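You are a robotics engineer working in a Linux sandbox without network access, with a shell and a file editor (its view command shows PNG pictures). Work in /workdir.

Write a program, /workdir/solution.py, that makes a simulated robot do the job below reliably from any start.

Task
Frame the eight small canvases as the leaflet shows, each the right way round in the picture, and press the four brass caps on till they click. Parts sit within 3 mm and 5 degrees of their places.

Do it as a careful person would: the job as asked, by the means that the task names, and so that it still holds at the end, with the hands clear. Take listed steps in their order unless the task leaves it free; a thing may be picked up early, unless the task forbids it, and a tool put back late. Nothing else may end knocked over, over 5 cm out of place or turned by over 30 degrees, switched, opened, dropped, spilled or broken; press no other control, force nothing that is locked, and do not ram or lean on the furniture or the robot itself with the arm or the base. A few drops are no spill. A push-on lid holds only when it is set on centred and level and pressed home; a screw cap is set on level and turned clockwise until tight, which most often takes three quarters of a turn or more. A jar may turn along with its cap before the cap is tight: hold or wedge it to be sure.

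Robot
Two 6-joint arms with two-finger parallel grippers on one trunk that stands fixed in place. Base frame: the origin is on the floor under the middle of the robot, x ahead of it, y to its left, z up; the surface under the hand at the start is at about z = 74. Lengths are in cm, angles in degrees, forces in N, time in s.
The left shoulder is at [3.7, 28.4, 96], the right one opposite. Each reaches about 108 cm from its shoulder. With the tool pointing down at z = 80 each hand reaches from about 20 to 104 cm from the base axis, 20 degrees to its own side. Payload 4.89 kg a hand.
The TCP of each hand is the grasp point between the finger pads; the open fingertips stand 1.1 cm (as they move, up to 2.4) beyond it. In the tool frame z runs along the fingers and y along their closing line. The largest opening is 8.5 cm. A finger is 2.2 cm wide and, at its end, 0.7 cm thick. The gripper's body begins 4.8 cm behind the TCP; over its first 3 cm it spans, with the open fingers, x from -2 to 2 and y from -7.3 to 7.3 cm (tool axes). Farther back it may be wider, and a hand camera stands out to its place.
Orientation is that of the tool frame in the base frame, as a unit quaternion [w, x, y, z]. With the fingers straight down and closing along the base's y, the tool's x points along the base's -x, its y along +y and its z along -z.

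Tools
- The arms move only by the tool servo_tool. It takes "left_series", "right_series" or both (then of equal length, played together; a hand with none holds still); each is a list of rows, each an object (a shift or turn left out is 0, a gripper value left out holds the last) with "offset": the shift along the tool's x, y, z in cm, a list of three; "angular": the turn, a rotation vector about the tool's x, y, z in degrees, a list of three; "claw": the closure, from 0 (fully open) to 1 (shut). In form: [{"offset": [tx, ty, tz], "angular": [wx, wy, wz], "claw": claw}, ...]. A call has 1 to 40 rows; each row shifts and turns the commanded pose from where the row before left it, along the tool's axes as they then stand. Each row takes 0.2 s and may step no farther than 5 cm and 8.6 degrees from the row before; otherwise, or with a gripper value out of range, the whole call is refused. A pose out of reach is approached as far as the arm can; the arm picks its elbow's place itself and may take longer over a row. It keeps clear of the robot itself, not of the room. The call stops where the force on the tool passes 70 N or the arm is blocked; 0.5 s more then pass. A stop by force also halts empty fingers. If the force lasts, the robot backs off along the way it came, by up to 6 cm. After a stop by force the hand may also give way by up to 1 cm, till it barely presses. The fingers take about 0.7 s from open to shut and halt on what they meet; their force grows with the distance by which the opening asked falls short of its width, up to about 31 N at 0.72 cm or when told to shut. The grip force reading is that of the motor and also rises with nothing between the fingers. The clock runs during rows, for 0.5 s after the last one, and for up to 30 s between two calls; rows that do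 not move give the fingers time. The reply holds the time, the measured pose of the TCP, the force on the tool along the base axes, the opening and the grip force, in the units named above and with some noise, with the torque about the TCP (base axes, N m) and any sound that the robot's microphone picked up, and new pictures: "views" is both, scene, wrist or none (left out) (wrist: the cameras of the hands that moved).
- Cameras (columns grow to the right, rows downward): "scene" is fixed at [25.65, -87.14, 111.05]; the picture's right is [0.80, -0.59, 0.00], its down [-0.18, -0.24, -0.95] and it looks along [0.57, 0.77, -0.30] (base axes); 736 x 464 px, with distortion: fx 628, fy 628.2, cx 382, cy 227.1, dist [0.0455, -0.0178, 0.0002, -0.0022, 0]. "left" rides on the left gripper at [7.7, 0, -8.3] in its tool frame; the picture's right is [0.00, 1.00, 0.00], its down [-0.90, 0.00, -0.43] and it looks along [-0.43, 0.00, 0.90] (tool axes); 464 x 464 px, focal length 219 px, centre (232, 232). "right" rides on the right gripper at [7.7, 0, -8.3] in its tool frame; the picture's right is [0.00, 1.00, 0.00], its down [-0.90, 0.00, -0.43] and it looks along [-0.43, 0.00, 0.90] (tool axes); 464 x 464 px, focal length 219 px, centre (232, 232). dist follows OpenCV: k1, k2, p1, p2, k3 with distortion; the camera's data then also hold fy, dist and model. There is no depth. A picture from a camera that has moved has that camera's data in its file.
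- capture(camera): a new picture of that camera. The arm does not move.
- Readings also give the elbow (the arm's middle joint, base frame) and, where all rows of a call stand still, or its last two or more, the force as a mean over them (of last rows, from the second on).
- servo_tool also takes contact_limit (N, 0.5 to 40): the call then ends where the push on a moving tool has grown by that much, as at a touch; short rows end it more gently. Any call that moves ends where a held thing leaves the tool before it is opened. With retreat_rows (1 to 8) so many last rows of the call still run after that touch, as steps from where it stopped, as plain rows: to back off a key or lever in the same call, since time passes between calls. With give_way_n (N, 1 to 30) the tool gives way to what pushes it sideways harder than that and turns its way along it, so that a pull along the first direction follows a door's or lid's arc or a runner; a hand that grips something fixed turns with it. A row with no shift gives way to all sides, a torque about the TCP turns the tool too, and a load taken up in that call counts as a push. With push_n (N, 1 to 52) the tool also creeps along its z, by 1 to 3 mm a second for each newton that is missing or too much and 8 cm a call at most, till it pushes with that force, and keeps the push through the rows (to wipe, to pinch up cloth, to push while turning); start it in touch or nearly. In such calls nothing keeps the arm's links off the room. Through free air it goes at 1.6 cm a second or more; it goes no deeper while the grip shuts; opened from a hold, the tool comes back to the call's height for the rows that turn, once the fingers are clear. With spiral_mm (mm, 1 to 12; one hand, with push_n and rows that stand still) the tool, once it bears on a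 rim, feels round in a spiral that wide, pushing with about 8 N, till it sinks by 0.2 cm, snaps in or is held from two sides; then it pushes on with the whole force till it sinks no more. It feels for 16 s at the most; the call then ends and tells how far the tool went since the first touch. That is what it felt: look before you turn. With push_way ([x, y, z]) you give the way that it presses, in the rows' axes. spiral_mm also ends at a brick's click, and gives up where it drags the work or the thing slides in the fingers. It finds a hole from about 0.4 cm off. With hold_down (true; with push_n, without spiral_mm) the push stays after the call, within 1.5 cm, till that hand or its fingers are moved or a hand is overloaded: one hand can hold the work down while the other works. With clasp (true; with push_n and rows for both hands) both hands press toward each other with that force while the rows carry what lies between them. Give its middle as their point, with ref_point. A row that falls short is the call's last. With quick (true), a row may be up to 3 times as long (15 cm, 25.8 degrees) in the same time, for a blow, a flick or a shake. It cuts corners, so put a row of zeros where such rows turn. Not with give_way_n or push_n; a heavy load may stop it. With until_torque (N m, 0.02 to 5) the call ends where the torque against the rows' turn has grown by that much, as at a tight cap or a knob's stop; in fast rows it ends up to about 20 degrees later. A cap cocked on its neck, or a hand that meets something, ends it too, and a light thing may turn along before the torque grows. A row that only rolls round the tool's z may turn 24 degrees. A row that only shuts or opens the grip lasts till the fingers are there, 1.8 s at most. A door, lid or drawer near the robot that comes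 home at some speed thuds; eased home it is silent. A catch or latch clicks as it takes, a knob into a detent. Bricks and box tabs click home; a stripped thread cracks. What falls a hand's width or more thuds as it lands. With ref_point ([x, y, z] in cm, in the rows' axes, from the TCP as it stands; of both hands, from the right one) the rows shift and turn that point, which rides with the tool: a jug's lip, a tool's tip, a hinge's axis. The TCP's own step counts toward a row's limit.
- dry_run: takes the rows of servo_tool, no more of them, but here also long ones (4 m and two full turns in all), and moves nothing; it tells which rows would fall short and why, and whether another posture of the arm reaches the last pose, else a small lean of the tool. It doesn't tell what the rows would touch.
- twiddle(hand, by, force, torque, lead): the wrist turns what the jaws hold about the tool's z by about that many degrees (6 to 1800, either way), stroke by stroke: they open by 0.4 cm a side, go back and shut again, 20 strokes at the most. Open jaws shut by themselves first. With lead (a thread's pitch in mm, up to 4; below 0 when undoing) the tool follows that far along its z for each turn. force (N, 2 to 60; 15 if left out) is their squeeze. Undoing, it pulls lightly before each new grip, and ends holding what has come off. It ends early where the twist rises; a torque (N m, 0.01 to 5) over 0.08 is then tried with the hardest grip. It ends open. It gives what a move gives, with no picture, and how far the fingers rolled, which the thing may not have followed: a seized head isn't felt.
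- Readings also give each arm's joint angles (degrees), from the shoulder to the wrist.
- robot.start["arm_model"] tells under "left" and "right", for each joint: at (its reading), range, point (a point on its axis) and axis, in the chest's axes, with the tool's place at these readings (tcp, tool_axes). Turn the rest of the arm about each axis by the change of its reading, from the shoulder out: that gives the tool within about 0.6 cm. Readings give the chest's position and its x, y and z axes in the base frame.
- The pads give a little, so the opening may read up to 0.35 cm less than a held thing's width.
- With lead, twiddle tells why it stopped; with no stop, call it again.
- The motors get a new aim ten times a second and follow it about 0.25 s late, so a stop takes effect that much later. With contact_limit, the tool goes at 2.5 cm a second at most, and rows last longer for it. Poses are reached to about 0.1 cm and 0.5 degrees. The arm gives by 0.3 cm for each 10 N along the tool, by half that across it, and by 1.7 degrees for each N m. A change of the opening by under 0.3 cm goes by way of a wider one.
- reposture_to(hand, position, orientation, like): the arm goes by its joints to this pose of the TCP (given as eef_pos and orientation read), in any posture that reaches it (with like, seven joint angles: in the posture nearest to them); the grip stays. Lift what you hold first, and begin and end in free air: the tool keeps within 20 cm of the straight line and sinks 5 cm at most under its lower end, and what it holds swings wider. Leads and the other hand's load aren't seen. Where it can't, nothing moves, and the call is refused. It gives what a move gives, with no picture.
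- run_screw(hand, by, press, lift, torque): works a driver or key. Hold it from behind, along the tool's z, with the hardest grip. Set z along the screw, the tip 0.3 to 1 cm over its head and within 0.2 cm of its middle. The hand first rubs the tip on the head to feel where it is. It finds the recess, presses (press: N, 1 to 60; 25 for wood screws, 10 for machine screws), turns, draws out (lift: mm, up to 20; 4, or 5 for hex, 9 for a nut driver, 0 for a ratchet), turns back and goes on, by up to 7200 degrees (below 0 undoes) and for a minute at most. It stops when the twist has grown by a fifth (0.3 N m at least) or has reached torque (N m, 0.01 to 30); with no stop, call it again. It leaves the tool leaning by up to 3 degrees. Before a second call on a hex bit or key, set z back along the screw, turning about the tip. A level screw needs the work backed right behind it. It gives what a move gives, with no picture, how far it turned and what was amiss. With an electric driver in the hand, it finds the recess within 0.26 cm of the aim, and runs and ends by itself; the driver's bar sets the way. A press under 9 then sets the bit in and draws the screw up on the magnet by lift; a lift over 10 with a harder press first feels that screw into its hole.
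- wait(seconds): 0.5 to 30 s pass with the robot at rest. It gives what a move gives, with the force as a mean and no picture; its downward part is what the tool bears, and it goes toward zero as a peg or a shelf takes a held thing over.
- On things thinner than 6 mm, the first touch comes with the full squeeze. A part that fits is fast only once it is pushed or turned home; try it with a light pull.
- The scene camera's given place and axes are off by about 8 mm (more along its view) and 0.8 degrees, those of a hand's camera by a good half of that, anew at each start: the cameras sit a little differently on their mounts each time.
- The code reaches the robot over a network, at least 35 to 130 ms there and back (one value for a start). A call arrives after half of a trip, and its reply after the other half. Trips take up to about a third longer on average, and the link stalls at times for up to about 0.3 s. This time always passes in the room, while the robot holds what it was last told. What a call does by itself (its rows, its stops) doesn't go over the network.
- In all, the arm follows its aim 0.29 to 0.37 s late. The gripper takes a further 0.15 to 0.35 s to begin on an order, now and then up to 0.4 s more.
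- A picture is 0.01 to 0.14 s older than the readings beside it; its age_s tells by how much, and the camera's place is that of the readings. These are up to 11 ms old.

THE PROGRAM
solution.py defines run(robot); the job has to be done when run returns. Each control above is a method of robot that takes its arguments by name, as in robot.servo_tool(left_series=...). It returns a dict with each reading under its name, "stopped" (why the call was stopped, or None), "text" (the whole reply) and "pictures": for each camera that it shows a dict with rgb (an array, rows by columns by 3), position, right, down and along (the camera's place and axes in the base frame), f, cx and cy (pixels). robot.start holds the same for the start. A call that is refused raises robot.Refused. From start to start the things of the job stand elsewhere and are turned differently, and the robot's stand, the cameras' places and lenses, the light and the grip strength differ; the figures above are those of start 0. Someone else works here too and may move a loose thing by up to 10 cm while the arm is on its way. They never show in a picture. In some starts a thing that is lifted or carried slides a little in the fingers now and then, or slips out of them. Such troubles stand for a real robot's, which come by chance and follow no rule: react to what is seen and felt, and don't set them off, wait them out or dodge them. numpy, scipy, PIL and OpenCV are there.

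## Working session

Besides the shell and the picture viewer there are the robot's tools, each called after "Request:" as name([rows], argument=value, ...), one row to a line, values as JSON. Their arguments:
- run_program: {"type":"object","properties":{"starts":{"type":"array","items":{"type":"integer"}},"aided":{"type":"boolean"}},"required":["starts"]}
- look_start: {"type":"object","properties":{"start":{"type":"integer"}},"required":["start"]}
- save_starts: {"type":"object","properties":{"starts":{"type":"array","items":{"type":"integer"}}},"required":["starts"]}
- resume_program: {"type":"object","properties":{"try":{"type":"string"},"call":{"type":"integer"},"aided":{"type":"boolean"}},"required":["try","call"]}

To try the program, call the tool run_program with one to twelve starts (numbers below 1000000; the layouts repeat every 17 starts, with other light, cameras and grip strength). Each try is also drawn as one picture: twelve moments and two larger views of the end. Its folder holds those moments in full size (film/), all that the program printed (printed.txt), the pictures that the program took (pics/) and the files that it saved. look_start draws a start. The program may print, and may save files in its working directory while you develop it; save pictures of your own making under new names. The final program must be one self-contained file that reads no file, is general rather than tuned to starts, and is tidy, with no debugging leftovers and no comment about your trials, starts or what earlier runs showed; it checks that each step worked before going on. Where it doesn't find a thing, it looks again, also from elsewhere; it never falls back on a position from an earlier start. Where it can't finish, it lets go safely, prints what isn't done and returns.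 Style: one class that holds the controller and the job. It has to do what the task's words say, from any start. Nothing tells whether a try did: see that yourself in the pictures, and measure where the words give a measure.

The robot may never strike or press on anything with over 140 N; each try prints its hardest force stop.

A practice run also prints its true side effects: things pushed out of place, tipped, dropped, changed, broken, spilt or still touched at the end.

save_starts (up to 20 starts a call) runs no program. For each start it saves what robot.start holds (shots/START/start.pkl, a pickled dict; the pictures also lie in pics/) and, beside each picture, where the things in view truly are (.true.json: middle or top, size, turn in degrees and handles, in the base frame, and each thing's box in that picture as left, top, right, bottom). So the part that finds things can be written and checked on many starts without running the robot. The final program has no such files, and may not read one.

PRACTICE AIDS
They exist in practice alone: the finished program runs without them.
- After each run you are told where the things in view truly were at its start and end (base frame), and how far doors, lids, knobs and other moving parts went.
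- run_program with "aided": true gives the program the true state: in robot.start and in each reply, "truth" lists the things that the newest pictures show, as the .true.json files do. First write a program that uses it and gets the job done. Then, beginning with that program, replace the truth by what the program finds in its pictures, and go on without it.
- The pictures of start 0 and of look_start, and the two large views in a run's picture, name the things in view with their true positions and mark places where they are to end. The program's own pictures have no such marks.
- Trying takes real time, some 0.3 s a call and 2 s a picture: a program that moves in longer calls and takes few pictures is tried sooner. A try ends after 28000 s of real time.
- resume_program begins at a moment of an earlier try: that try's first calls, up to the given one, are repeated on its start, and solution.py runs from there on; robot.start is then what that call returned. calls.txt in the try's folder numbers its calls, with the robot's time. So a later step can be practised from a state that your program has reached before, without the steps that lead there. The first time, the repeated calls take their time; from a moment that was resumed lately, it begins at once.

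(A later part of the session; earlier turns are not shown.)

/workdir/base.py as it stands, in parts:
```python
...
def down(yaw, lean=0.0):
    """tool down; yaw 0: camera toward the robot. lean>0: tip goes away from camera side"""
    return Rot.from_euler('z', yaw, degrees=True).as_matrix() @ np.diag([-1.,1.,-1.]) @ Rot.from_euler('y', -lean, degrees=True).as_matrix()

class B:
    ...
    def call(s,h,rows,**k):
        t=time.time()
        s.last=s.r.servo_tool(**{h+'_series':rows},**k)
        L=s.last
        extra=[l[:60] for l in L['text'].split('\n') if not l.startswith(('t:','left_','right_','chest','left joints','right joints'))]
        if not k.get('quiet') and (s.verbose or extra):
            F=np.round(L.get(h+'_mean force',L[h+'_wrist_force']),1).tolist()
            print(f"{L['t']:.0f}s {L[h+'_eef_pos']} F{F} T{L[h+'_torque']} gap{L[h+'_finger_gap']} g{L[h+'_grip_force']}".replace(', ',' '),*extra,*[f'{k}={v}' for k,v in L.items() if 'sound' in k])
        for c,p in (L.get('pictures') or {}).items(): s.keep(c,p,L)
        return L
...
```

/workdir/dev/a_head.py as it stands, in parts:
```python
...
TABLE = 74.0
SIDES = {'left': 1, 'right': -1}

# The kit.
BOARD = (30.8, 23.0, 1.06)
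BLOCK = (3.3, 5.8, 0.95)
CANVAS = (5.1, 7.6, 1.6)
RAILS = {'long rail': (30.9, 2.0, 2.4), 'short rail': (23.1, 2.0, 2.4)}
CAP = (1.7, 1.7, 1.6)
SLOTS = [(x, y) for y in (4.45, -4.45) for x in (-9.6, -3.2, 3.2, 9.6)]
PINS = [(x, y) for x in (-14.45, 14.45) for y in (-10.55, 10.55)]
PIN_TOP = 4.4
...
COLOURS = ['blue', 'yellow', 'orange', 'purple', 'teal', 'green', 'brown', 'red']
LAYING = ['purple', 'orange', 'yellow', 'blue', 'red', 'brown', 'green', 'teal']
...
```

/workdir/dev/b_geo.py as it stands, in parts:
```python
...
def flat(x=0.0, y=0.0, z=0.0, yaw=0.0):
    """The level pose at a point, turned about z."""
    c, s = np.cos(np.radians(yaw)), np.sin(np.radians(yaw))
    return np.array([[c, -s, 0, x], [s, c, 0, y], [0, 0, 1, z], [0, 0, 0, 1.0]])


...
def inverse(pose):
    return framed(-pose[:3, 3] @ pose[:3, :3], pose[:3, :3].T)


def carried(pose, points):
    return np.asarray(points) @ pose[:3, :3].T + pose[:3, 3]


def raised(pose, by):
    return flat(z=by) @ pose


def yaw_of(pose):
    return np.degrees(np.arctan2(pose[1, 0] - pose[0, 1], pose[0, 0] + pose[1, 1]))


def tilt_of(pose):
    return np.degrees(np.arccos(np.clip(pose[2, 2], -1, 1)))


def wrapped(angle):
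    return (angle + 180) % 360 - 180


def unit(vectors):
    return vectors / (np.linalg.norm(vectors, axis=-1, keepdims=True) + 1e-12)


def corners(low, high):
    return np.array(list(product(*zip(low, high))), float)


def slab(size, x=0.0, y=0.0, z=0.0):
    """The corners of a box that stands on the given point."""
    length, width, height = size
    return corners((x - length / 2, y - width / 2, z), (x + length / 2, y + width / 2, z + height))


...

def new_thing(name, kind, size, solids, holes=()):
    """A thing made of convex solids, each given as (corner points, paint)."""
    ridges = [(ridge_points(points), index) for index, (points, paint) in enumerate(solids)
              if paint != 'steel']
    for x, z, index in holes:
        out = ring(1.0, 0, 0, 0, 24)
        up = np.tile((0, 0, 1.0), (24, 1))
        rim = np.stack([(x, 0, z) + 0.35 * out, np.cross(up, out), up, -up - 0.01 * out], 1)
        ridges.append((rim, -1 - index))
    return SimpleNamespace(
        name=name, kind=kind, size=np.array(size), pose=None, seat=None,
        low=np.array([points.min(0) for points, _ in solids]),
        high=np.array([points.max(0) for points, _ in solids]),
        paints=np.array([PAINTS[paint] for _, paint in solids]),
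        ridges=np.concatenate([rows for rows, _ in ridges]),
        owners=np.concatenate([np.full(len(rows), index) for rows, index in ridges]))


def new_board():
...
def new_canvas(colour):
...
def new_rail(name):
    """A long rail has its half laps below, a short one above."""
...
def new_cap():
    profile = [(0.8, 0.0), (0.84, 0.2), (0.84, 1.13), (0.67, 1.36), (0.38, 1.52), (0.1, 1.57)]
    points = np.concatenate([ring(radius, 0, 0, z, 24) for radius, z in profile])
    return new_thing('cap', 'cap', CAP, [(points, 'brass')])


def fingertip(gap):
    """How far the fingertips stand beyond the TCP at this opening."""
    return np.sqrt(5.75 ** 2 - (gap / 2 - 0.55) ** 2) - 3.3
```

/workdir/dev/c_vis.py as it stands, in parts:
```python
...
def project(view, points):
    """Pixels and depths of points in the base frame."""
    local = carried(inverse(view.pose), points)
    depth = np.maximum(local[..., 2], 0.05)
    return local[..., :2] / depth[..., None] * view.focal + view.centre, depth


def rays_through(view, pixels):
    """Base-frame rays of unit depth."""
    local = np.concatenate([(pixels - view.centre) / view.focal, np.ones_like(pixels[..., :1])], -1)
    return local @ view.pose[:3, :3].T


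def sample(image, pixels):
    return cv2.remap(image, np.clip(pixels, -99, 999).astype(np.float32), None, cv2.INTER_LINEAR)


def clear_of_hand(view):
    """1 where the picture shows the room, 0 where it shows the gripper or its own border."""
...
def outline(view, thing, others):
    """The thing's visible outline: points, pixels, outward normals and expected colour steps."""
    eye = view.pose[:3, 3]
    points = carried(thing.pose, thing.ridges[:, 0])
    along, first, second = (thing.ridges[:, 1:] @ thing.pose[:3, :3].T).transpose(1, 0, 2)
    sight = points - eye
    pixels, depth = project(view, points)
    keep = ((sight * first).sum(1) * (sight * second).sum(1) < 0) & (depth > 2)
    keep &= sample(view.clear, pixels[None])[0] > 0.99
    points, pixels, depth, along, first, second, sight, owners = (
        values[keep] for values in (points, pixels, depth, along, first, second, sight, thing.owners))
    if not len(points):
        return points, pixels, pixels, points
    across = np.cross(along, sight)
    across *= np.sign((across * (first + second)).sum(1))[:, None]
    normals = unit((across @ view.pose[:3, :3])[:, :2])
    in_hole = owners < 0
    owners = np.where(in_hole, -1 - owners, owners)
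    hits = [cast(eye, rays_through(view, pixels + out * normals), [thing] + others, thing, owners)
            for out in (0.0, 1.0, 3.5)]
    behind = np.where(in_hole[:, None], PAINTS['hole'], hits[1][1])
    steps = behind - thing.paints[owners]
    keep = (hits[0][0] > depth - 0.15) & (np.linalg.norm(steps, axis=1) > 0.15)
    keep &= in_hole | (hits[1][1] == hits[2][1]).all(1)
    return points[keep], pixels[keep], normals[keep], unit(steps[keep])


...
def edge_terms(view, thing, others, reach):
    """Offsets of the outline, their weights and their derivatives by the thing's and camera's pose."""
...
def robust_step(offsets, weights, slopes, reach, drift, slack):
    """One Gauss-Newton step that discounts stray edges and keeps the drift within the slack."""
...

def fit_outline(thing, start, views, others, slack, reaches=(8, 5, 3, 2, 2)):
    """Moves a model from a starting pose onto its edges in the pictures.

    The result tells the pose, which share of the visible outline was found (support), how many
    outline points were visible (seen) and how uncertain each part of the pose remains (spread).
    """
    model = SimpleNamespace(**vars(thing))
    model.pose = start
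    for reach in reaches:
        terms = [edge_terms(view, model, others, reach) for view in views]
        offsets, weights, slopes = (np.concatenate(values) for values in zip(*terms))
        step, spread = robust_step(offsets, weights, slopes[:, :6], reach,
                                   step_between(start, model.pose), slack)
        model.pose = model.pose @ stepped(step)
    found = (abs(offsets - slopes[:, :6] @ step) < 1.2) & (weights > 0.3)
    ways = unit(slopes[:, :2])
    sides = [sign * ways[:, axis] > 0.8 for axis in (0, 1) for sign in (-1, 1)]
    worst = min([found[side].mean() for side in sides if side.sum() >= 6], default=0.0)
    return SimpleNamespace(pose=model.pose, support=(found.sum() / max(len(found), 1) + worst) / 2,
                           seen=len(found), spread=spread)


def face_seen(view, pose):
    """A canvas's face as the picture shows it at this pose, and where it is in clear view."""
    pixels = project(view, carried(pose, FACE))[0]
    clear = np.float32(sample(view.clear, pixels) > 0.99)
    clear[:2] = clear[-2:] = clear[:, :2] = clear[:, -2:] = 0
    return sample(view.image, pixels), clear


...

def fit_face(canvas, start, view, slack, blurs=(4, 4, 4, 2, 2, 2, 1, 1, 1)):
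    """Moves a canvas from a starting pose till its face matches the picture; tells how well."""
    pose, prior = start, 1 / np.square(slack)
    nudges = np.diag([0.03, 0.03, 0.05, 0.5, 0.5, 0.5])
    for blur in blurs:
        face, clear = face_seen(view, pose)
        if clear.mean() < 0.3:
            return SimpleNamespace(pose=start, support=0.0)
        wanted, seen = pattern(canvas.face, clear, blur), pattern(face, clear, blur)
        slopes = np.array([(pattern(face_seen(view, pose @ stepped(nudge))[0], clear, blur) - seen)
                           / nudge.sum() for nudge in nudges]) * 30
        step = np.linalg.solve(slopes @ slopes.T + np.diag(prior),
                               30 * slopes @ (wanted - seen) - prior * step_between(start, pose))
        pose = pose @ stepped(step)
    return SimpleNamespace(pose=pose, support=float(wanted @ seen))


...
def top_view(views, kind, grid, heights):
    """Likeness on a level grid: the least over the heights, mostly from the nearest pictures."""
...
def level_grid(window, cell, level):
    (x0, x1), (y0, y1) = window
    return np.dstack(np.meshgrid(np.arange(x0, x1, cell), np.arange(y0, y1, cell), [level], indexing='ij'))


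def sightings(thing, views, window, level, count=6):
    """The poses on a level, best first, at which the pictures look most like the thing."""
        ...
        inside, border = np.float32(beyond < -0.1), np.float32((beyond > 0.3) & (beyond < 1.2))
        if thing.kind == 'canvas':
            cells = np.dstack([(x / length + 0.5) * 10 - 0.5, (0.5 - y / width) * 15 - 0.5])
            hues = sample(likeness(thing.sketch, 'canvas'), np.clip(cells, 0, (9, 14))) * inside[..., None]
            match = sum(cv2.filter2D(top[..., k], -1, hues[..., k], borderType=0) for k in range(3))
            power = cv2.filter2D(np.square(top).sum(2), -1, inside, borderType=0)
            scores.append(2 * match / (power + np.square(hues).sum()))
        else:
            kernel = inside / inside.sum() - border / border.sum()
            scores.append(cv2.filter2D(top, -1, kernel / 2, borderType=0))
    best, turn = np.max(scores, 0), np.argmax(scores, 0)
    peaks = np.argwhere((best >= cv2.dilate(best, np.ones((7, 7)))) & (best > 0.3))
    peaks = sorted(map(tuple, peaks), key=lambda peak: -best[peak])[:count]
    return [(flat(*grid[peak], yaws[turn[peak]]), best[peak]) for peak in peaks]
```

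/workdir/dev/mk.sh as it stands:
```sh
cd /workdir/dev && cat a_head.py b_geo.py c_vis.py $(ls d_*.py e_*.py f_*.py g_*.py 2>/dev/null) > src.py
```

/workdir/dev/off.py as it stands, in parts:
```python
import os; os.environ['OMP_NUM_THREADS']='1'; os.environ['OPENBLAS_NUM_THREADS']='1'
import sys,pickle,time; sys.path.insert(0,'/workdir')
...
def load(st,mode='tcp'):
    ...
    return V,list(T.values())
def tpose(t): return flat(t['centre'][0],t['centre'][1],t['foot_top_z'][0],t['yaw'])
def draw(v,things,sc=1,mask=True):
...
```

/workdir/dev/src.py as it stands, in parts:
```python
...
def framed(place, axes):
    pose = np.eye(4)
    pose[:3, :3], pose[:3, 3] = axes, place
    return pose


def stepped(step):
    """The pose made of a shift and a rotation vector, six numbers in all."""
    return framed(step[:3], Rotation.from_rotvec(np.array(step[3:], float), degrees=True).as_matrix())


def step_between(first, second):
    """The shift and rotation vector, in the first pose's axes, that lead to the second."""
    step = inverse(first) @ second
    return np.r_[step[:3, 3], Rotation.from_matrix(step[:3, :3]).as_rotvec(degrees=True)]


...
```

```bash
cd /workdir && cat > solution.py <<'E'
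import sys; sys.path.insert(0,'/workdir/dev')
from src import *
def run(robot):
    f=open('log.txt','w'); rng=np.random.default_rng(0); h='right'
    def tool(L):
        q=L[h+'_orientation']; return framed(L[h+'_eef_pos'],Rotation.from_quat([*q[1:],q[0]]).as_matrix())
    aim=[tool(robot.start)]
    def go(tag,steps,**k):
        rows=[{'offset':list(map(float,s[:3])),'angular':list(map(float,s[3:]))} for s in steps]
        for s in steps: aim[0]=aim[0]@stepped(s)
        L=robot.servo_tool(right_series=rows,**k)
        e=step_between(aim[0],tool(L))
        print(tag,' '.join('%5.2f'%x for x in steps[0]),'x%d |'%len(steps),' '.join('%5.2f'%x for x in e),L['stopped'] or '',file=f)
    Z=[0]*6
    go('in',[[-2,2,4,0,0,0]]*4)
    for i in range(3): go('still',[Z]*2)
    for i in range(6): go('A',[[*rng.uniform(-1,1,3),0,0,0]])
    for i in range(6): go('B',[[0,0,.1,0,0,0]])
    for i in range(6): go('C',[[0,0,.1*(-1)**i,0,0,0]]*6,contact_limit=1.0)
    for d in (.03,.03,.03,.03,.05,-.05,.07,-.07,.09,-.09,.12,-.12): go('D',[[d,0,0,0,0,0]])
    for d in (.1,.1,.1,.1,.1,.2,-.2,.3,-.3,.45,-.45,.6,-.6,1,-1): go('E',[[0,0,0,0,0,d]])
    for i in range(5): go('F',[[0,0,0,0,0,1],[0,0,0,0,0,-1]])
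    for i in range(3): go('G',[[.5,0,0,0,0,0],[-.5,0,0,0,0,0]])
    go('far',[[-4.5,0,0,0,0,0]]*8); go('still',[Z]*2); go('back',[[4.5,0,0,0,0,0]]*8); go('still',[Z]*2)
    go('spin',[[0,0,0,0,0,20]]*6); go('still',[Z]*2); go('spin',[[0,0,0,0,0,20]]*4); go('spin',[[0,0,0,0,0,-20]]*10)
    f.close()
E
```

```text
(no output)
```

Request:
run_program(starts=[0], aided=true)

```text
start 0: the program ran to its end; ended at 78 s after 65 calls; force stops 0; side effects: none; picture: runs/009_start0/film.png
truly, at the start (base frame, cm): backing board middle [81.3, -1.7, 76.2], turned -88.0 degrees; blue mini canvas middle [76.7, 50.5, 74.8], turned -102.0 degrees; yellow mini canvas middle [70.0, 21.1, 74.8], turned -154.0 degrees; orange mini canvas middle [92.0, 33.7, 74.8], turned 83.0 degrees; purple mini canvas middle [82.1, 18.7, 74.8], turned 86.0 degrees; teal mini canvas middle [93.6, 23.0, 74.8], turned -74.0 degrees; green mini canvas middle [66.3, 50.7, 74.8], turned -116.0 degrees; brown mini canvas middle [77.9, 41.0, 74.8], turned -63.0 degrees; red mini canvas middle [81.2, 30.7, 74.8], turned -99.0 degrees; long frame rail middle [82.0, -22.1, 75.2], turned 2.0 degrees; long frame rail middle [80.8, -28.0, 75.2], turned -1.0 degrees; short frame rail middle [77.5, -35.0, 75.2], turned -5.0 degrees; short frame rail middle [73.4, -46.7, 75.2], turned -141.0 degrees; corner cap middle [92.7, -31.9, 74.8], turned -74.0 degrees; corner cap middle [88.1, -42.2, 74.8], turned -53.0 degrees; corner cap middle [109.0, -34.3, 74.8], turned 73.0 degrees
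truly, at the end (base frame, cm): backing board middle [81.3, -1.7, 76.2], turned -88.0 degrees; blue mini canvas middle [76.7, 50.5, 74.8], turned -102.0 degrees; yellow mini canvas middle [70.0, 21.1, 74.8], turned -154.0 degrees; orange mini canvas middle [92.0, 33.7, 74.8], turned 83.0 degrees; purple mini canvas middle [82.1, 18.7, 74.8], turned 86.0 degrees; teal mini canvas middle [93.6, 23.0, 74.8], turned -74.0 degrees; green mini canvas middle [66.3, 50.7, 74.8], turned -116.0 degrees; brown mini canvas middle [77.9, 41.0, 74.8], turned -63.0 degrees; red mini canvas middle [81.2, 30.7, 74.8], turned -99.0 degrees; long frame rail middle [82.0, -22.1, 75.2], turned 2.0 degrees; long frame rail middle [80.8, -28.0, 75.2], turned -1.0 degrees; short frame rail middle [77.5, -35.0, 75.2], turned -5.0 degrees; short frame rail middle [73.4, -46.7, 75.2], turned -141.0 degrees; corner cap middle [92.7, -31.9, 74.8], turned -74.0 degrees; corner cap middle [88.1, -42.2, 74.8], turned -53.0 degrees; corner cap middle [109.0, -34.3, 74.8], turned 73.0 degrees
```

```bash
cd /workdir && cat runs/009_start0/log.txt | cut -c1-170
```

```text
in -2.00  2.00  4.00  0.00  0.00  0.00 x4 | -0.05 -0.14 -0.11  0.00  0.11  0.00 
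still  0.00  0.00  0.00  0.00  0.00  0.00 x2 | -0.02 -0.15 -0.11  0.00  0.00  0.00 
still  0.00  0.00  0.00  0.00  0.00  0.00 x2 | -0.02 -0.15 -0.11  0.00  0.00  0.00 
still  0.00  0.00  0.00  0.00  0.00  0.00 x2 | -0.02 -0.15 -0.11  0.00  0.00  0.00 
A  0.27 -0.46 -0.92  0.00  0.00  0.00 x1 | -0.01 -0.09 -0.16  0.00  0.00  0.00 
A -0.97  0.63  0.83  0.00  0.00  0.00 x1 |  0.00 -0.11 -0.08  0.00  0.00  0.00 
A  0.21  0.46  0.09  0.00  0.00  0.00 x1 |  0.01 -0.04 -0.04  0.00  0.00  0.00 
A  0.87  0.63 -0.99  0.00  0.00  0.00 x1 |  0.07  0.05 -0.05  0.00 -0.11  0.00 
A  0.71 -0.93  0.46  0.00  0.00  0.00 x1 |  0.01  0.05 -0.06  0.00  0.00  0.00 
A -0.65  0.73  0.08  0.00  0.00  0.00 x1 |  0.01  0.06 -0.11  0.00  0.00  0.00 
B  0.00  0.00  0.10  0.00  0.00  0.00 x1 |  0.00 -0.00 -0.01  0.00  0.00  0.00 
B  0.00  0.00  0.10  0.00  0.00  0.00 x1 |  0.01  0.02  0.01  0.00  0.00  0.00 
B  0.00  0.00  0.10  0.00  0.00  0.00 x1 |  0.01  0.01 -0.09  0.00  0.00  0.00 
B  0.00  0.00  0.10  0.00  0.00  0.00 x1 |  0.01  0.02 -0.01  0.00  0.00  0.00 
B  0.00  0.00  0.10  0.00  0.00  0.00 x1 |  0.02  0.01 -0.01  0.00  0.00  0.00 
B  0.00  0.00  0.10  0.00  0.00  0.00 x1 |  0.00  0.02 -0.03  0.00  0.00  0.00 
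C  0.00  0.00  0.10  0.00  0.00  0.00 x6 |  0.03  0.02 -0.03  0.00  0.00  0.00 
C  0.00  0.00 -0.10  0.00  0.00  0.00 x6 | -0.05  0.08  0.02  0.00  0.00  0.00 
C  0.00  0.00  0.10  0.00  0.00  0.00 x6 |  0.00 -0.01 -0.05  0.00  0.00  0.00 
C  0.00  0.00 -0.10  0.00  0.00  0.00 x6 | -0.02  0.07 -0.02  0.00  0.00  0.00 
C  0.00  0.00  0.10  0.00  0.00  0.00 x6 | -0.02  0.05 -0.01  0.00  0.00  0.00 
C  0.00  0.00 -0.10  0.00  0.00  0.00 x6 | -0.01  0.05  0.04  0.00  0.00  0.00 
D  0.03  0.00  0.00  0.00  0.00  0.00 x1 | -0.06  0.04 -0.05  0.00  0.00  0.00 
D  0.03  0.00  0.00  0.00  0.00  0.00 x1 | -0.08  0.04 -0.01  0.00  0.00  0.00 
D  0.03  0.00  0.00  0.00  0.00  0.00 x1 | -0.11  0.04 -0.02  0.00  0.00  0.00 
D  0.03  0.00  0.00  0.00  0.00  0.00 x1 | -0.03 -0.00 -0.01  0.00  0.00  0.00 
D  0.05  0.00  0.00  0.00  0.00  0.00 x1 | -0.09 -0.00 -0.00  0.00  0.00  0.00 
D -0.05  0.00  0.00  0.00  0.00  0.00 x1 | -0.04 -0.00 -0.00  0.00  0.00  0.00 
D  0.07  0.00  0.00  0.00  0.00  0.00 x1 | -0.11 -0.00 -0.00  0.00  0.00  0.00 
D -0.07  0.00  0.00  0.00  0.00  0.00 x1 | -0.04 -0.00 -0.00  0.00  0.00  0.00 
D  0.09  0.00  0.00  0.00  0.00  0.00 x1 | -0.05  0.08 -0.01  0.00  0.00  0.00 
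D -0.09  0.00  0.00  0.00  0.00  0.00 x1 | -0.04  0.01  0.01  0.00  0.00  0.00 
D  0.12  0.00  0.00  0.00  0.00  0.00 x1 | -0.06  0.08 -0.03  0.00  0.00  0.00 
D -0.12  0.00  0.00  0.00  0.00  0.00 x1 | -0.04  0.02 -0.01  0.00  0.00  0.00 
E  0.00  0.00  0.00  0.00  0.00  0.10 x1 | -0.04  0.02 -0.01  0.00  0.00 -0.10 
E  0.00  0.00  0.00  0.00  0.00  0.10 x1 | -0.04  0.02 -0.01  0.00  0.00 -0.20 
E  0.00  0.00  0.00  0.00  0.00  0.10 x1 | -0.03  0.02 -0.01  0.00  0.00 -0.30 
E  0.00  0.00  0.00  0.00  0.00  0.10 x1 | -0.04  0.02 -0.01  0.00  0.00  0.06 
E  0.00  0.00  0.00  0.00  0.00  0.10 x1 | -0.04  0.02 -0.01  0.00  0.00 -0.04 
E  0.00  0.00  0.00  0.00  0.00  0.20 x1 | -0.04  0.02 -0.01  0.00  0.00 -0.24 
E  0.00  0.00  0.00  0.00  0.00 -0.20 x1 | -0.04  0.02 -0.01  0.00  0.00 -0.04 
E  0.00  0.00  0.00  0.00  0.00  0.30 x1 | -0.04  0.02 -0.01  0.00  0.00 -0.34 
E  0.00  0.00  0.00  0.00  0.00 -0.30 x1 | -0.04  0.02 -0.01  0.00  0.00 -0.04 
E  0.00  0.00  0.00  0.00  0.00  0.45 x1 | -0.04  0.02 -0.01  0.00  0.00  0.08 
E  0.00  0.00  0.00  0.00  0.00 -0.45 x1 | -0.03  0.02 -0.01  0.00  0.00 -0.04 
E  0.00  0.00  0.00  0.00  0.00  0.60 x1 | -0.04  0.01 -0.01  0.00  0.00 -0.07 
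E  0.00  0.00  0.00  0.00  0.00 -0.60 x1 | -0.03  0.02 -0.01  0.00  0.00 -0.04 
E  0.00  0.00  0.00  0.00  0.00  1.00 x1 | -0.04  0.01 -0.01  0.00  0.00 -0.01 
E  0.00  0.00  0.00  0.00  0.00 -1.00 x1 | -0.04  0.01 -0.01  0.00  0.00 -0.04 
F  0.00  0.00  0.00  0.00  0.00  1.00 x2 | -0.04  0.01 -0.01  0.00  0.00  0.19 
F  0.00  0.00  0.00  0.00  0.00  1.00 x2 | -0.04  0.01 -0.00  0.00  0.00 -0.04 
F  0.00  0.00  0.00  0.00  0.00  1.00 x2 |  0.01 -0.07 -0.01  0.00  0.00 -0.04 
F  0.00  0.00  0.00  0.00  0.00  1.00 x2 |  0.02 -0.05  0.01  0.00  0.00  0.19 
F  0.00  0.00  0.00  0.00  0.00  1.00 x2 |  0.01  0.09  0.02  0.00  0.00  0.07 
G  0.50  0.00  0.00  0.00  0.00  0.00 x2 | -0.05  0.03  0.04  0.00  0.00  0.07 
G  0.50  0.00  0.00  0.00  0.00  0.00 x2 | -0.03  0.02  0.08  0.00  0.00  0.07 
G  0.50  0.00  0.00  0.00  0.00  0.00 x2 |  0.00 -0.05  0.06  0.00  0.00  0.07 
far -4.50  0.00  0.00  0.00  0.00  0.00 x8 | 16.82  0.12  0.18 -0.12 -0.23 -0.04 
still  0.00  0.00  0.00  0.00  0.00  0.00 x2 | 16.81  0.12  0.17 -0.12 -0.23 -0.04 
back  4.50  0.00  0.00  0.00  0.00  0.00 x8 | 16.98  0.23  0.31 -0.12 -0.46  0.07 
still  0.00  0.00  0.00  0.00  0.00  0.00 x2 | 16.94  0.26  0.32 -0.12 -0.23  0.07 
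spin  0.00  0.00  0.00  0.00  0.00 20.00 x6 | -8.37 -14.71  0.30 -0.26 -0.01 -0.25 
still  0.00  0.00  0.00  0.00  0.00  0.00 x2 | -8.37 -14.71  0.29 -0.31  0.09 -0.25 
spin  0.00  0.00  0.00  0.00  0.00 20.00 x4 | -15.84  5.69  0.32  0.06  0.34 -38.69 
spin  0.00  0.00  0.00  0.00  0.00 -20.00 x10 | 16.74  0.02  0.35 -0.23 -0.12 -38.67 
```

```bash
cd /workdir/dev && python - <<'E'
s=open('c_vis.py').read()
s=s.replace("""            kernel = inside / inside.sum() - border / border.sum()
""","""            stress = np.where(abs(x) > length / 2 - 1.2, 0.6 * length / width, 1.0).clip(1)
            kernel = sum(sign * stress * area / (stress * area).sum()
                         for sign, area in ((1, inside), (-1, border)))
""")
s=s.replace("""            for out in (0.0, 1.0, 3.5)]""","""            for out in (0.0, 1.0, 3.5, -3.5)]""")
s=s.replace("""    keep = (hits[0][0] > depth - 0.15) & (np.linalg.norm(steps, axis=1) > 0.15)
""","""    keep = (hits[0][0] > depth - 0.15) & (hits[3][0] > depth - 1.5)
    keep &= np.linalg.norm(steps, axis=1) > 0.15
""")
s+='''

def table_outline(views):
    """The outline of the largest white, level area."""
    grid = level_grid(ROOM, 0.5, TABLE)
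    white = np.uint8(top_view(views, 'board', grid, [0.0])[..., 0] < -0.5)
    white = cv2.morphologyEx(white, cv2.MORPH_OPEN, np.ones((3, 3)))
    contours, _ = cv2.findContours(white, cv2.RETR_EXTERNAL, cv2.CHAIN_APPROX_SIMPLE)
    hull = cv2.convexHull(max(contours, key=cv2.contourArea))[:, 0]
    return ConvexHull(grid[hull[:, 1], hull[:, 0], :2]).equations


def standing_points(views):
    """Points well above the table on which three neighbouring pictures agree: the leaflets."""
    patch = np.dstack(np.meshgrid(np.arange(-4.0, 5), np.arange(-4.0, 5))).reshape(-1, 2)
    depths = 1 / np.linspace(1 / 18, 1 / 62, 150)
    found = [np.zeros((0, 3))]
    for view in views:
        grey = view.image.mean(2)
        pixels = cv2.goodFeaturesToTrack(grey, 250, 0.03, 5, mask=cv2.erode(np.uint8(view.clear), np.ones((9, 9))))
        if pixels is None:
            continue
        wanted = sample(grey, pixels + patch)
        wanted = unit(wanted - wanted.mean(1, keepdims=True))
        points = view.pose[:3, 3] + rays_through(view, pixels) * depths[:, None]
        scores = []
        for other in sorted(views, key=lambda v: np.linalg.norm(v.pose[:3, 3] - view.pose[:3, 3]))[1:5]:
            there = project(other, points)[0]
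            seen = sample(other.image.mean(2), (there[:, :, None] + patch).reshape(len(points), -1, 2))
            seen = seen.reshape(*points.shape[:2], -1)
            match = np.einsum('ndp,np->nd', unit(seen - seen.mean(2, keepdims=True)), wanted)
            match = cv2.dilate(np.float32(match), np.ones((1, 3)))
            scores.append(match * (sample(other.clear, there) > 0.99))
        agreed = np.sort(scores, 0)[-2]
        found.append(points[np.arange(len(points)), agreed.argmax(1)][agreed.max(1) > 0.75])
    points = np.concatenate(found)
    points = points[points[:, 2] > TABLE + 3]
    return points[cKDTree(points).query_ball_point(points, 2.5, return_length=True) >= 4]
'''
open('c_vis.py','w').write(s)
s=open('a_head.py').read()
s=s.replace("SIDES = {'left': 1, 'right': -1}\n","""ROOM = ((50, 122), (-80, 84))
SIDES = {'left': 1, 'right': -1}
OPEN = 8.55
CAMERA = (7.7, 0.0, -8.3)
CAMERA_AXES = np.array([[0, -0.9023, -0.4311], [1, 0, 0], [0, -0.4311, 0.9023]])
""")
s+='''
# How far a fit may move a pose: along and about the thing's x, y and z.
STEADY = np.array([0.03, 0.03, 1e-4, 1e-4, 1e-4, 0.12])
LYING = np.array([2.0, 2.0, 1e-4, 1e-4, 1e-4, 15.0])
FREE = np.array([2.0, 2.0, 1.0, 10.0, 10.0, 15.0])
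'''
open('a_head.py','w').write(s)
s=open('b_geo.py').read()
s=s.replace("seat=None,\n","place=None,\n        skin=np.concatenate([skin_points(points.min(0), points.max(0)) for points, _ in solids]),\n")
s=s.replace('''def new_thing(''','''def skin_points(low, high):
    """Points all over a box, 0.7 apart at most."""
    lines = [np.linspace(a, b, int((b - a) / 0.7) + 2) for a, b in zip(low, high)]
    points = np.array(list(product(*lines)))
    return points[((points == low) | (points == high)).any(1)]


def new_thing(''')
s=s[:s.index("def fingertip")].rstrip()+'''


# ---------------------------------------------------------------- arm and gripper

def fingertip(gap):
    """How far the fingertips stand beyond the TCP at this opening."""
    return np.sqrt(5.75 ** 2 - (gap / 2 - 0.55) ** 2) - 3.3


def pointing(x, y, z, yaw=0.0, lean=0.0, roll=0.0):
    """A tool pose with the fingers down. At yaw 0 the camera is on the -x side. Lean swings the
    fingertips away from the camera's side, roll swings them along the closing line."""
    return flat(x, y, z, yaw) @ stepped([0, 0, 0, 0, 180 - lean, 0]) @ stepped([0, 0, 0, roll, 0, 0])


def backed(tool, by):
    return tool @ flat(z=-by)


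def camera_at(x, y, z, yaw=0.0, lean=0.0):
    """The tool pose that puts the hand's camera at a point."""
    return pointing(x, y, z, yaw, lean) @ inverse(flat(*CAMERA))


def gripper_boxes(least, most):
    """Low and high corners of boxes round one half of a gripper that opens from least to most."""
    inner, outer, tip = least / 2, most / 2, fingertip(least)
    return np.array([
        [(-1.1, inner, tip - 1.5), (1.1, outer + 0.7, tip)],
        [(-1.1, inner, tip - 4.0), (1.1, outer + 1.5, tip - 1.4)],
        [(-2.0, 0.0, -4.8), (2.0, min(outer + 4.0, 7.3), tip - 4.2)],
        [(-2.0, 0.0, -7.8), (2.0, 7.3, -4.8)],
        [(-4.5, 0.0, -26.0), (4.5, 5.0, -7.0)],
        [(4.0, 0.0, -12.0), (10.6, 2.8, -7.0)]]).transpose(1, 0, 2)


def distance_to_boxes(points, low, high):
    """The least distance from any of the points to any of the boxes; below 0 if one is inside."""
    if not len(points):
        return np.inf
    beyond = np.maximum(low[:, None] - points, points - high[:, None])
    return (np.linalg.norm(np.maximum(beyond, 0), axis=2) + np.minimum(beyond.max(2), 0)).min()


def arm_measures(start, hand):
    """The few lengths of an arm that decide what it can reach."""
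    model = start['arm_model'][hand]
    points, normal = np.array(model['point']), np.array(model['axis'][1])
    tcp = np.array(model['tcp'])
    along = unit(tcp - points[6])
    wrist = tcp + along * ((points[5] - tcp) @ along)

    def apart(a, b):
        return np.linalg.norm(np.cross(a - b, normal))

    return SimpleNamespace(
        base=points[0] + start['chest position'], side=(wrist - points[0]) @ normal,
        span=apart(points[1], points[3]) + apart(points[3], points[4]),
        link=apart(points[4], wrist), tool=np.linalg.norm(tcp - wrist))


def posture(arm, tool):
    """The reach to spare, the heading of the arm's plane and the last joint's angle."""
    along = tool[:3, 2]
    wrist = tool[:3, 3] - arm.tool * along - arm.base
    heading = np.arctan2(wrist[1], wrist[0]) - np.arcsin(np.clip(arm.side / np.hypot(*wrist[:2]), -1, 1))
    ahead = np.array([np.cos(heading), np.sin(heading), 0.0])
    link = unit(-along[2] * ahead + (0, 0, along @ ahead))
    spare = arm.span - np.hypot((wrist - arm.link * link) @ ahead, wrist[2] - arm.link * link[2])
    return spare, np.degrees(heading), np.degrees(np.arctan2(-link @ tool[:3, 1], -link @ tool[:3, 0]))


def strain(arm, tool):
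    """How awkward it is to work at a pose and a little above it; infinite if out of reach."""
    spare, _, roll = posture(arm, raised(tool, 5))
    if spare < 0.6 or abs(roll) > 168:
        return np.inf
    return 2 * np.exp(-spare / 1.2) + 0.5 * (roll / 150) ** 2


def path(arm, start, goal, pace=4.5):
    """Poses from start to goal. The tool turns the way round that its last joint allows."""
    (_, *first), (_, *last) = posture(arm, start), posture(arm, goal)
    turn = sum(last) - sum(first)
    turn += wrapped(yaw_of(goal @ inverse(start)) - turn)
    rest = step_between(flat(yaw=turn) @ start, goal) * (0, 0, 0, 1, 1, 1)
    shift = goal[:3, 3] - start[:3, 3]
    count = int(max(np.linalg.norm(shift) / pace, (abs(turn) + np.linalg.norm(rest)) / 8) + 0.999) or 1
    return [framed(start[:3, 3] + share * shift,
                   (flat(yaw=share * turn) @ start @ stepped(share * rest))[:3, :3])
            for share in np.arange(1, count + 1) / count]


def grips(part):
    """Ways to hold a level part: the tool's pose in the part's frame, width, style and cost.

    Grips of one style leave the part sitting alike in the fingers. A rail is held towards one
    end, so that the hand's camera sees that end.
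    """
    if part.kind == 'canvas':
        ways, low = [(90, CANVAS[0]), (270, CANVAS[0]), (0, CANVAS[1]), (180, CANVAS[1])], 0.7
    elif part.kind == 'rail':
        ways, low = [(0, part.size[1]), (180, part.size[1])], 0.6
    else:
        ways, low = [(yaw, CAP[0]) for yaw in range(0, 360, 15)], 0.25
    slants = [(lean, 0) for lean in range(-42, 28, 6)]
    if part.kind == 'rail':
        slants += [(0, roll) for roll in (-28, -22, -16, -10, 10, 16, 22, 28)]
    found = []
    for (yaw, width), (lean, roll) in product(ways, slants):
        sine, cosine = np.sin(np.radians(lean)), np.cos(np.radians(lean))
        opening = min(width + 1.6, OPEN)
        ahead = 0.9 * sine
        height = low + (1.1 if part.kind == 'cap' else 0.6) * abs(sine)
        if part.kind == 'rail':
            above = 10.7 * cosine - 7.7 * sine + height - part.size[2]
            sight = 7.7 * cosine + 10.7 * sine + above * np.tan(np.radians(18 - lean))
            ahead = min(sight - part.size[0] / 2 - 0.3, 0.0)
        if roll:
            height, opening = 0.3 + 2.5 * abs(np.sin(np.radians(roll))), 3.8
        tool = backed(flat(yaw=yaw) @ pointing(ahead, 0, height, 0, lean, roll), fingertip(width))
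        found.append(SimpleNamespace(
            tool=tool, width=width, opening=opening, rolled=bool(roll),
            style=(yaw if part.kind == 'canvas' else 0, lean, roll),
            cost=(lean / 20) ** 2 + 2.5 * (width > 7) + (10 + abs(roll) / 4) * bool(roll)))
    return found
'''
open('b_geo.py','w').write(s)
E
cat > d_ctl.py <<'E'


class Framer:
    """Drives both arms and does the job. A step that fails raises RuntimeError and is tried anew."""

    def __init__(self, robot):
        self.robot = robot
        self.reading = robot.start
        self.arms = {hand: arm_measures(robot.start, hand) for hand in SIDES}
        self.aim = {hand: self.tool(hand) for hand in SIDES}
        self.mount = {hand: np.eye(4) for hand in SIDES}
        self.white = {}
        self.working = None
        self.held = None
        self.table = None
        self.standing = np.zeros((0, 3))
        self.board = new_board()
        self.parts = ([new_canvas(colour) for colour in LAYING]
                      + [new_rail(name) for name in RAILS for _ in range(2)]
                      + [new_cap() for _ in PINS])

    # ------------------------------------------------------------ moving

    def tool(self, hand):
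        w, x, y, z = self.reading[f'{hand}_orientation']
        return framed(self.reading[f'{hand}_eef_pos'], Rotation.from_quat([x, y, z, w]).as_matrix())

    def gap(self, hand):
        return self.reading[f'{hand}_finger_gap']

    def servo(self, hand, poses, gap=None, still=0, **options):
        """Runs the tool through the poses and tells why it was stopped, if it was."""
        steps = [step_between(a, b) for a, b in zip([self.aim[hand]] + poses, poses)]
        rows = [{'offset': step[:3].tolist(), 'angular': step[3:].tolist()} for step in steps]
        rows += [{} for _ in range(still)]
        if gap is not None:
            rows[0]['claw'] = float(np.clip(1 - gap / OPEN, 0, 1))
        for first in range(0, len(rows), 40):
            wanted = {key: value for key, value in options.items()
                      if key != 'views' or first + 40 >= len(rows)}
            self.reading = self.robot.servo_tool(**{f'{hand}_series': rows[first:first + 40]}, **wanted)
            if self.reading['stopped']:
                break
        self.follow(hand, poses[-1] if poses else self.aim[hand], np.abs(steps + [np.zeros(6)]).sum(0))
        if self.held:
            self.held.part.pose = self.tool(hand) @ self.held.seat
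            if self.gap(hand) < self.held.width - 0.45 or 'left the tool' in (self.reading['stopped'] or ''):
                self.held = None
                raise RuntimeError('it slipped out of the fingers')
        return self.reading['stopped']

    def follow(self, hand, goal, travelled):
        """Keeps track of the commanded pose, from which the next rows count.

        Short moves end with a fresh small error, so their readings correct the belief in part.
        """
        error = step_between(goal, self.tool(hand))
        if self.reading['stopped'] or abs(error[:3]).max() > 0.6 or abs(error[3:]).max() > 1.5:
            self.aim[hand] = self.tool(hand)
            return
        shares = [0.0 if amount < least else 0.35 if amount < 4 else 1.0
                  for amount, least in ((travelled[:3].sum(), 0.1), (travelled[3:].sum(), 0.5))]
        self.aim[hand] = goal @ stepped(error * np.repeat(shares, 3))

    def go(self, hand, goal, pace=4.5, **options):
        return self.servo(hand, path(self.arms[hand], self.aim[hand], goal, pace), **options)

    def grip(self, hand, gap):
        self.servo(hand, [], gap, still=1)

    def travel(self, hand, goal, gap=None, look=False):
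        """Goes to a pose through free air, nearer to the robot where the straight way won't do."""
        self.use(hand)
        arm, start = self.arms[hand], self.aim[hand]
        cloud = self.cloud(self.held and self.held.part)
        routes = []
        for pull in (0, 4, 8, 14, 22):
            inner = [flat(*(pull * unit((arm.base - pose[:3, 3]) * (1, 1, 0)))) @ pose
                     for pose in (start, goal)]
            stops = [start, *(inner if pull else []), goal]
            poses = [pose for a, b in zip(stops, stops[1:]) for pose in path(arm, a, b)]
            trouble = sum(max(0.3 - posture(arm, pose)[0], 0)
                          + max(1.0 - self.room_for(pose, self.gap(hand), self.gap(hand), cloud), 0)
                          for pose in poses[:-1])
            routes.append((trouble + pull / 100, poses))
            if not trouble:
                break
        poses = min(routes, key=lambda route: route[0])[1]
        return self.arrive(hand, poses, gap, look)

    def arrive(self, hand, poses, gap=None, look=False):
        """Runs through poses that should be free; with look, returns the picture from the last."""
        options = {'still': 2, 'views': 'wrist'} if look else {}
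        if self.servo(hand, poses, gap, **options):
            raise RuntimeError('the arm was stopped on its way')
        return self.view(hand, self.reading['pictures'][hand]) if look else None

    def move(self, hand, goal, gap=None, look=False, pace=3.0):
        return self.arrive(hand, path(self.arms[hand], self.aim[hand], goal, pace), gap, look)

    def settle(self, hand, goal):
        """Goes to a pose close by, and again with a small swing till the tool is turned right."""
        self.move(hand, goal)
        for _ in range(6):
            if abs(step_between(goal, self.tool(hand))[3:]).max() < 0.15:
                return
            self.arrive(hand, [raised(goal, 0.12) @ flat(yaw=0.7), goal])

    def use(self, hand):
        """Makes way for this hand by parking the other."""
        if self.working not in (None, hand):
            self.park(self.working)
        self.working = hand

    def park(self, hand):
        self.working = hand
        if self.aim[hand][2, 3] < TABLE + 14:
            self.move(hand, backed(self.aim[hand], 5))
        self.travel(hand, pointing(56, 52 * SIDES[hand], TABLE + 26), OPEN)
        self.working = None

    # ------------------------------------------------------------ free space

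    def others(self, thing=None):
        return [other for other in [self.board] + self.parts
                if other is not thing and other.pose is not None]

    def cloud(self, without=None):
        """Points on all that stands on the table. The leaflets get a wide berth."""
        margins = corners((-2, -2.5, -2), (2, 2.5, 2))
        return np.concatenate([carried(other.pose, other.skin) for other in self.others(without)]
                              + [(self.standing[:, None] + margins).reshape(-1, 3)])

    def room_for(self, tool, least, most, cloud):
        """The least distance between the gripper at a pose and the cloud."""
        near = cloud[(abs(cloud - backed(tool, 5)[:3, 3]) < (15, 15, 9.5)).all(1)]
        points = carried(inverse(tool), near)
        points[:, 1] = abs(points[:, 1])
        return distance_to_boxes(points, *gripper_boxes(least, most))

    def table_margin(self, points):
        return -(points[:, :2] @ self.table[:, :2].T + self.table[:, 2]).max()

    def footing(self, thing, pose, cloud):
        """A thing's distance, lying at a pose, from the cloud and from the table's edge."""
        low, high = thing.size * (-0.5, -0.5, -99), thing.size * (0.5, 0.5, 99)
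        return (distance_to_boxes(carried(inverse(pose), cloud), low[None], high[None]),
                self.table_margin(carried(pose, slab(thing.size))))

    # ------------------------------------------------------------ seeing

    def view(self, hand, picture):
        """A picture, scaled to a white table, with the pose of the camera that took it."""
        rgb = np.float32(picture['rgb'])
        if hand not in self.white:
            colours = rgb[:250].reshape(-1, 3)
            level = colours.min(1)
            self.white[hand] = np.median(colours[level > 0.75 * np.percentile(level, 95)], 0)
        axes = np.array([picture['right'], picture['down'], picture['along']]).T
        axes = Rotation.from_matrix(axes).as_matrix()
        tool = framed(self.tool(hand)[:3, 3], axes @ np.linalg.inv(CAMERA_AXES))
        view = SimpleNamespace(
            hand=hand, image=rgb / self.white[hand], gap=self.gap(hand), tool=tool,
            given=framed(carried(tool, CAMERA), axes), focal=picture['f'],
            centre=np.array([picture['cx'], picture['cy']]) - 0.5)
        view.pose = view.given @ self.mount[hand]
        view.clear = clear_of_hand(view)
        return view

    def survey(self, hand, x=70.0, lean=6.0):
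        """A row of pictures over one hand's half of the table, from the outside in."""
        return [self.travel(hand, camera_at(x, SIDES[hand] * y, TABLE + 34, 0, lean), OPEN, True)
                for y in (56, 43, 30, 17, 5)]

    def calibrate(self, hand, views):
        """Finds how the camera really sits on the hand, from pictures of the board from all round."""
        x, y = self.board.pose[:2, 3]
        side, around = SIDES[hand], []
        for yaw, lean, height in ((0, 0, 26), (-65, 10, 21), (-25, -18, 19), (55, -5, 17),
                                  (110, -25, 21), (145, -25, 16)):
            for back in range(2, 20, 3):
                tool = flat(x - back, y + side * back / 2) @ camera_at(0, 0, TABLE + height, side * yaw, lean)
                if posture(self.arms[hand], tool)[0] > 1:
                    around.append(self.travel(hand, tool, OPEN, True))
                    break
        start, mount = self.board.pose, np.eye(4)
        slack = np.r_[LYING, 1, 1, 1, 1.5, 1.5, 1.5]
        for reach in (14, 12, 10, 8, 6, 4, 3, 2, 2, 2):
            terms = [edge_terms(view, self.board, [], reach) for view in around]
            drift = np.r_[step_between(start, self.board.pose), step_between(np.eye(4), mount)]
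            step, _ = robust_step(*(np.concatenate(values) for values in zip(*terms)), reach, drift, slack)
            self.board.pose, mount = self.board.pose @ stepped(step[:6]), mount @ stepped(step[6:])
            for view in around + views:
                view.pose = view.given @ mount
        self.mount[hand] = mount
        return fit_outline(self.board, self.board.pose, around, [], STEADY, [2]).support > 0.85

    def check(self, thing, start, views, slack=LYING, off=0.8):
        """The thing's pose near a starting pose, or None if the pictures don't show it there."""
        views = sorted(views, key=lambda view: np.linalg.norm(view.pose[:3, 3] - start[:3, 3]))[:4]
        reach = np.clip(off * views[0].focal / np.linalg.norm(views[0].pose[:3, 3] - start[:3, 3]), 3, 14)
        others = [other for other in self.others(thing) if other.place is not None or thing is not self.board]
        fit = fit_outline(thing, start, views, others, slack, np.geomspace(reach, 2, 5).round())
        if fit.seen < 12 or fit.spread[:2].max() > 0.12:
            return None
        if thing.kind != 'canvas':
            return fit.pose if fit.support > (0.7 if thing.kind == 'cap' else 0.62) else None
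        best = max(views, key=lambda view: face_seen(view, fit.pose)[1].mean().round(1))
        likely = fit_face(thing, fit.pose, best, STEADY, [2]).support > 0.55
        return fit.pose if likely and fit.support > 0.5 else None

    def find(self, thing, views, window=ROOM):
        """Looks for a thing in pictures that were taken; sets its pose if it is there."""
        rivals = [other.pose[:3, 3] for other in self.others(thing) if other.kind == thing.kind]
        for start in sightings(thing, views, window, TABLE, 12):
            if self.table is not None and self.table_margin(start[None, :3, 3]) < 0:
                continue
            pose = self.check(thing, start, views)
            if pose is not None and all(np.linalg.norm(pose[:3, 3] - rival) > 1.3 for rival in rivals):
                self.put(thing, pose)
                return True
        return False

    def put(self, thing, pose):
        """Notes a thing's pose. What is fitted to the board goes along with it."""
        thing.pose = pose
        for part in self.parts:
            if part.place is not None:
                part.pose = self.board.pose @ part.place

    def search(self, thing, hand):
        """Looks for a thing round where it last was, then over the whole table."""
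        if thing.pose is not None:
            x, y = thing.pose[:2, 3]
            window = ((x - 18, x + 18), (y - 18, y + 18))
            views = [self.overlook(hand, x, y + side) for side in (-6, 6)]
            if self.find(thing, views, window):
                return
        for x, lean in ((70, 6), (80, 14), (62, -4)):
            if self.find(thing, [view for side in SIDES for view in self.survey(side, x, lean)]):
                return
        raise RuntimeError('it is nowhere to be seen')

    def overlook(self, hand, x, y, height=27.0):
        """A picture of a spot from as nearly above it as the arm can."""
        for back in range(5, 60, 3):
            way = unit(np.array([x, y]) - self.arms[hand].base[:2])
            lean = np.clip(np.degrees(np.arctan2(back, height)) - 15, 0, 30)
            tool = camera_at(*((x, y) - back * way), TABLE + height, np.degrees(np.arctan2(*way[::-1])), lean)
            if posture(self.arms[hand], tool)[0] > 1 and self.room_for(tool, OPEN, OPEN, self.cloud()) > 3:
                break
        return self.travel(hand, tool, None if self.held else OPEN, True)

    def track_board(self, view):
        """Brings the board's pose up to date; False if it isn't where it was."""
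        others = [other for other in self.others(self.board)
                  if np.linalg.norm(other.pose[:2, 3] - view.tool[:2, 3]) < 32]
        for slack, reaches in ((STEADY, (4, 3, 2, 2)), (5 * STEADY, (14, 10, 6, 4, 2, 2))):
            fit = fit_outline(self.board, self.board.pose, [view], others, slack, reaches)
            if fit.seen < 10:
                return True
            if fit.support > 0.7:
                self.put(self.board, fit.pose)
                return True
        return False

    def take_stock(self):
        """Surveys the table, calibrates both cameras and finds all the parts."""
        for hand in SIDES:
            self.park(hand)
        views = []
        for hand in SIDES:
            row = self.survey(hand)
            views += row
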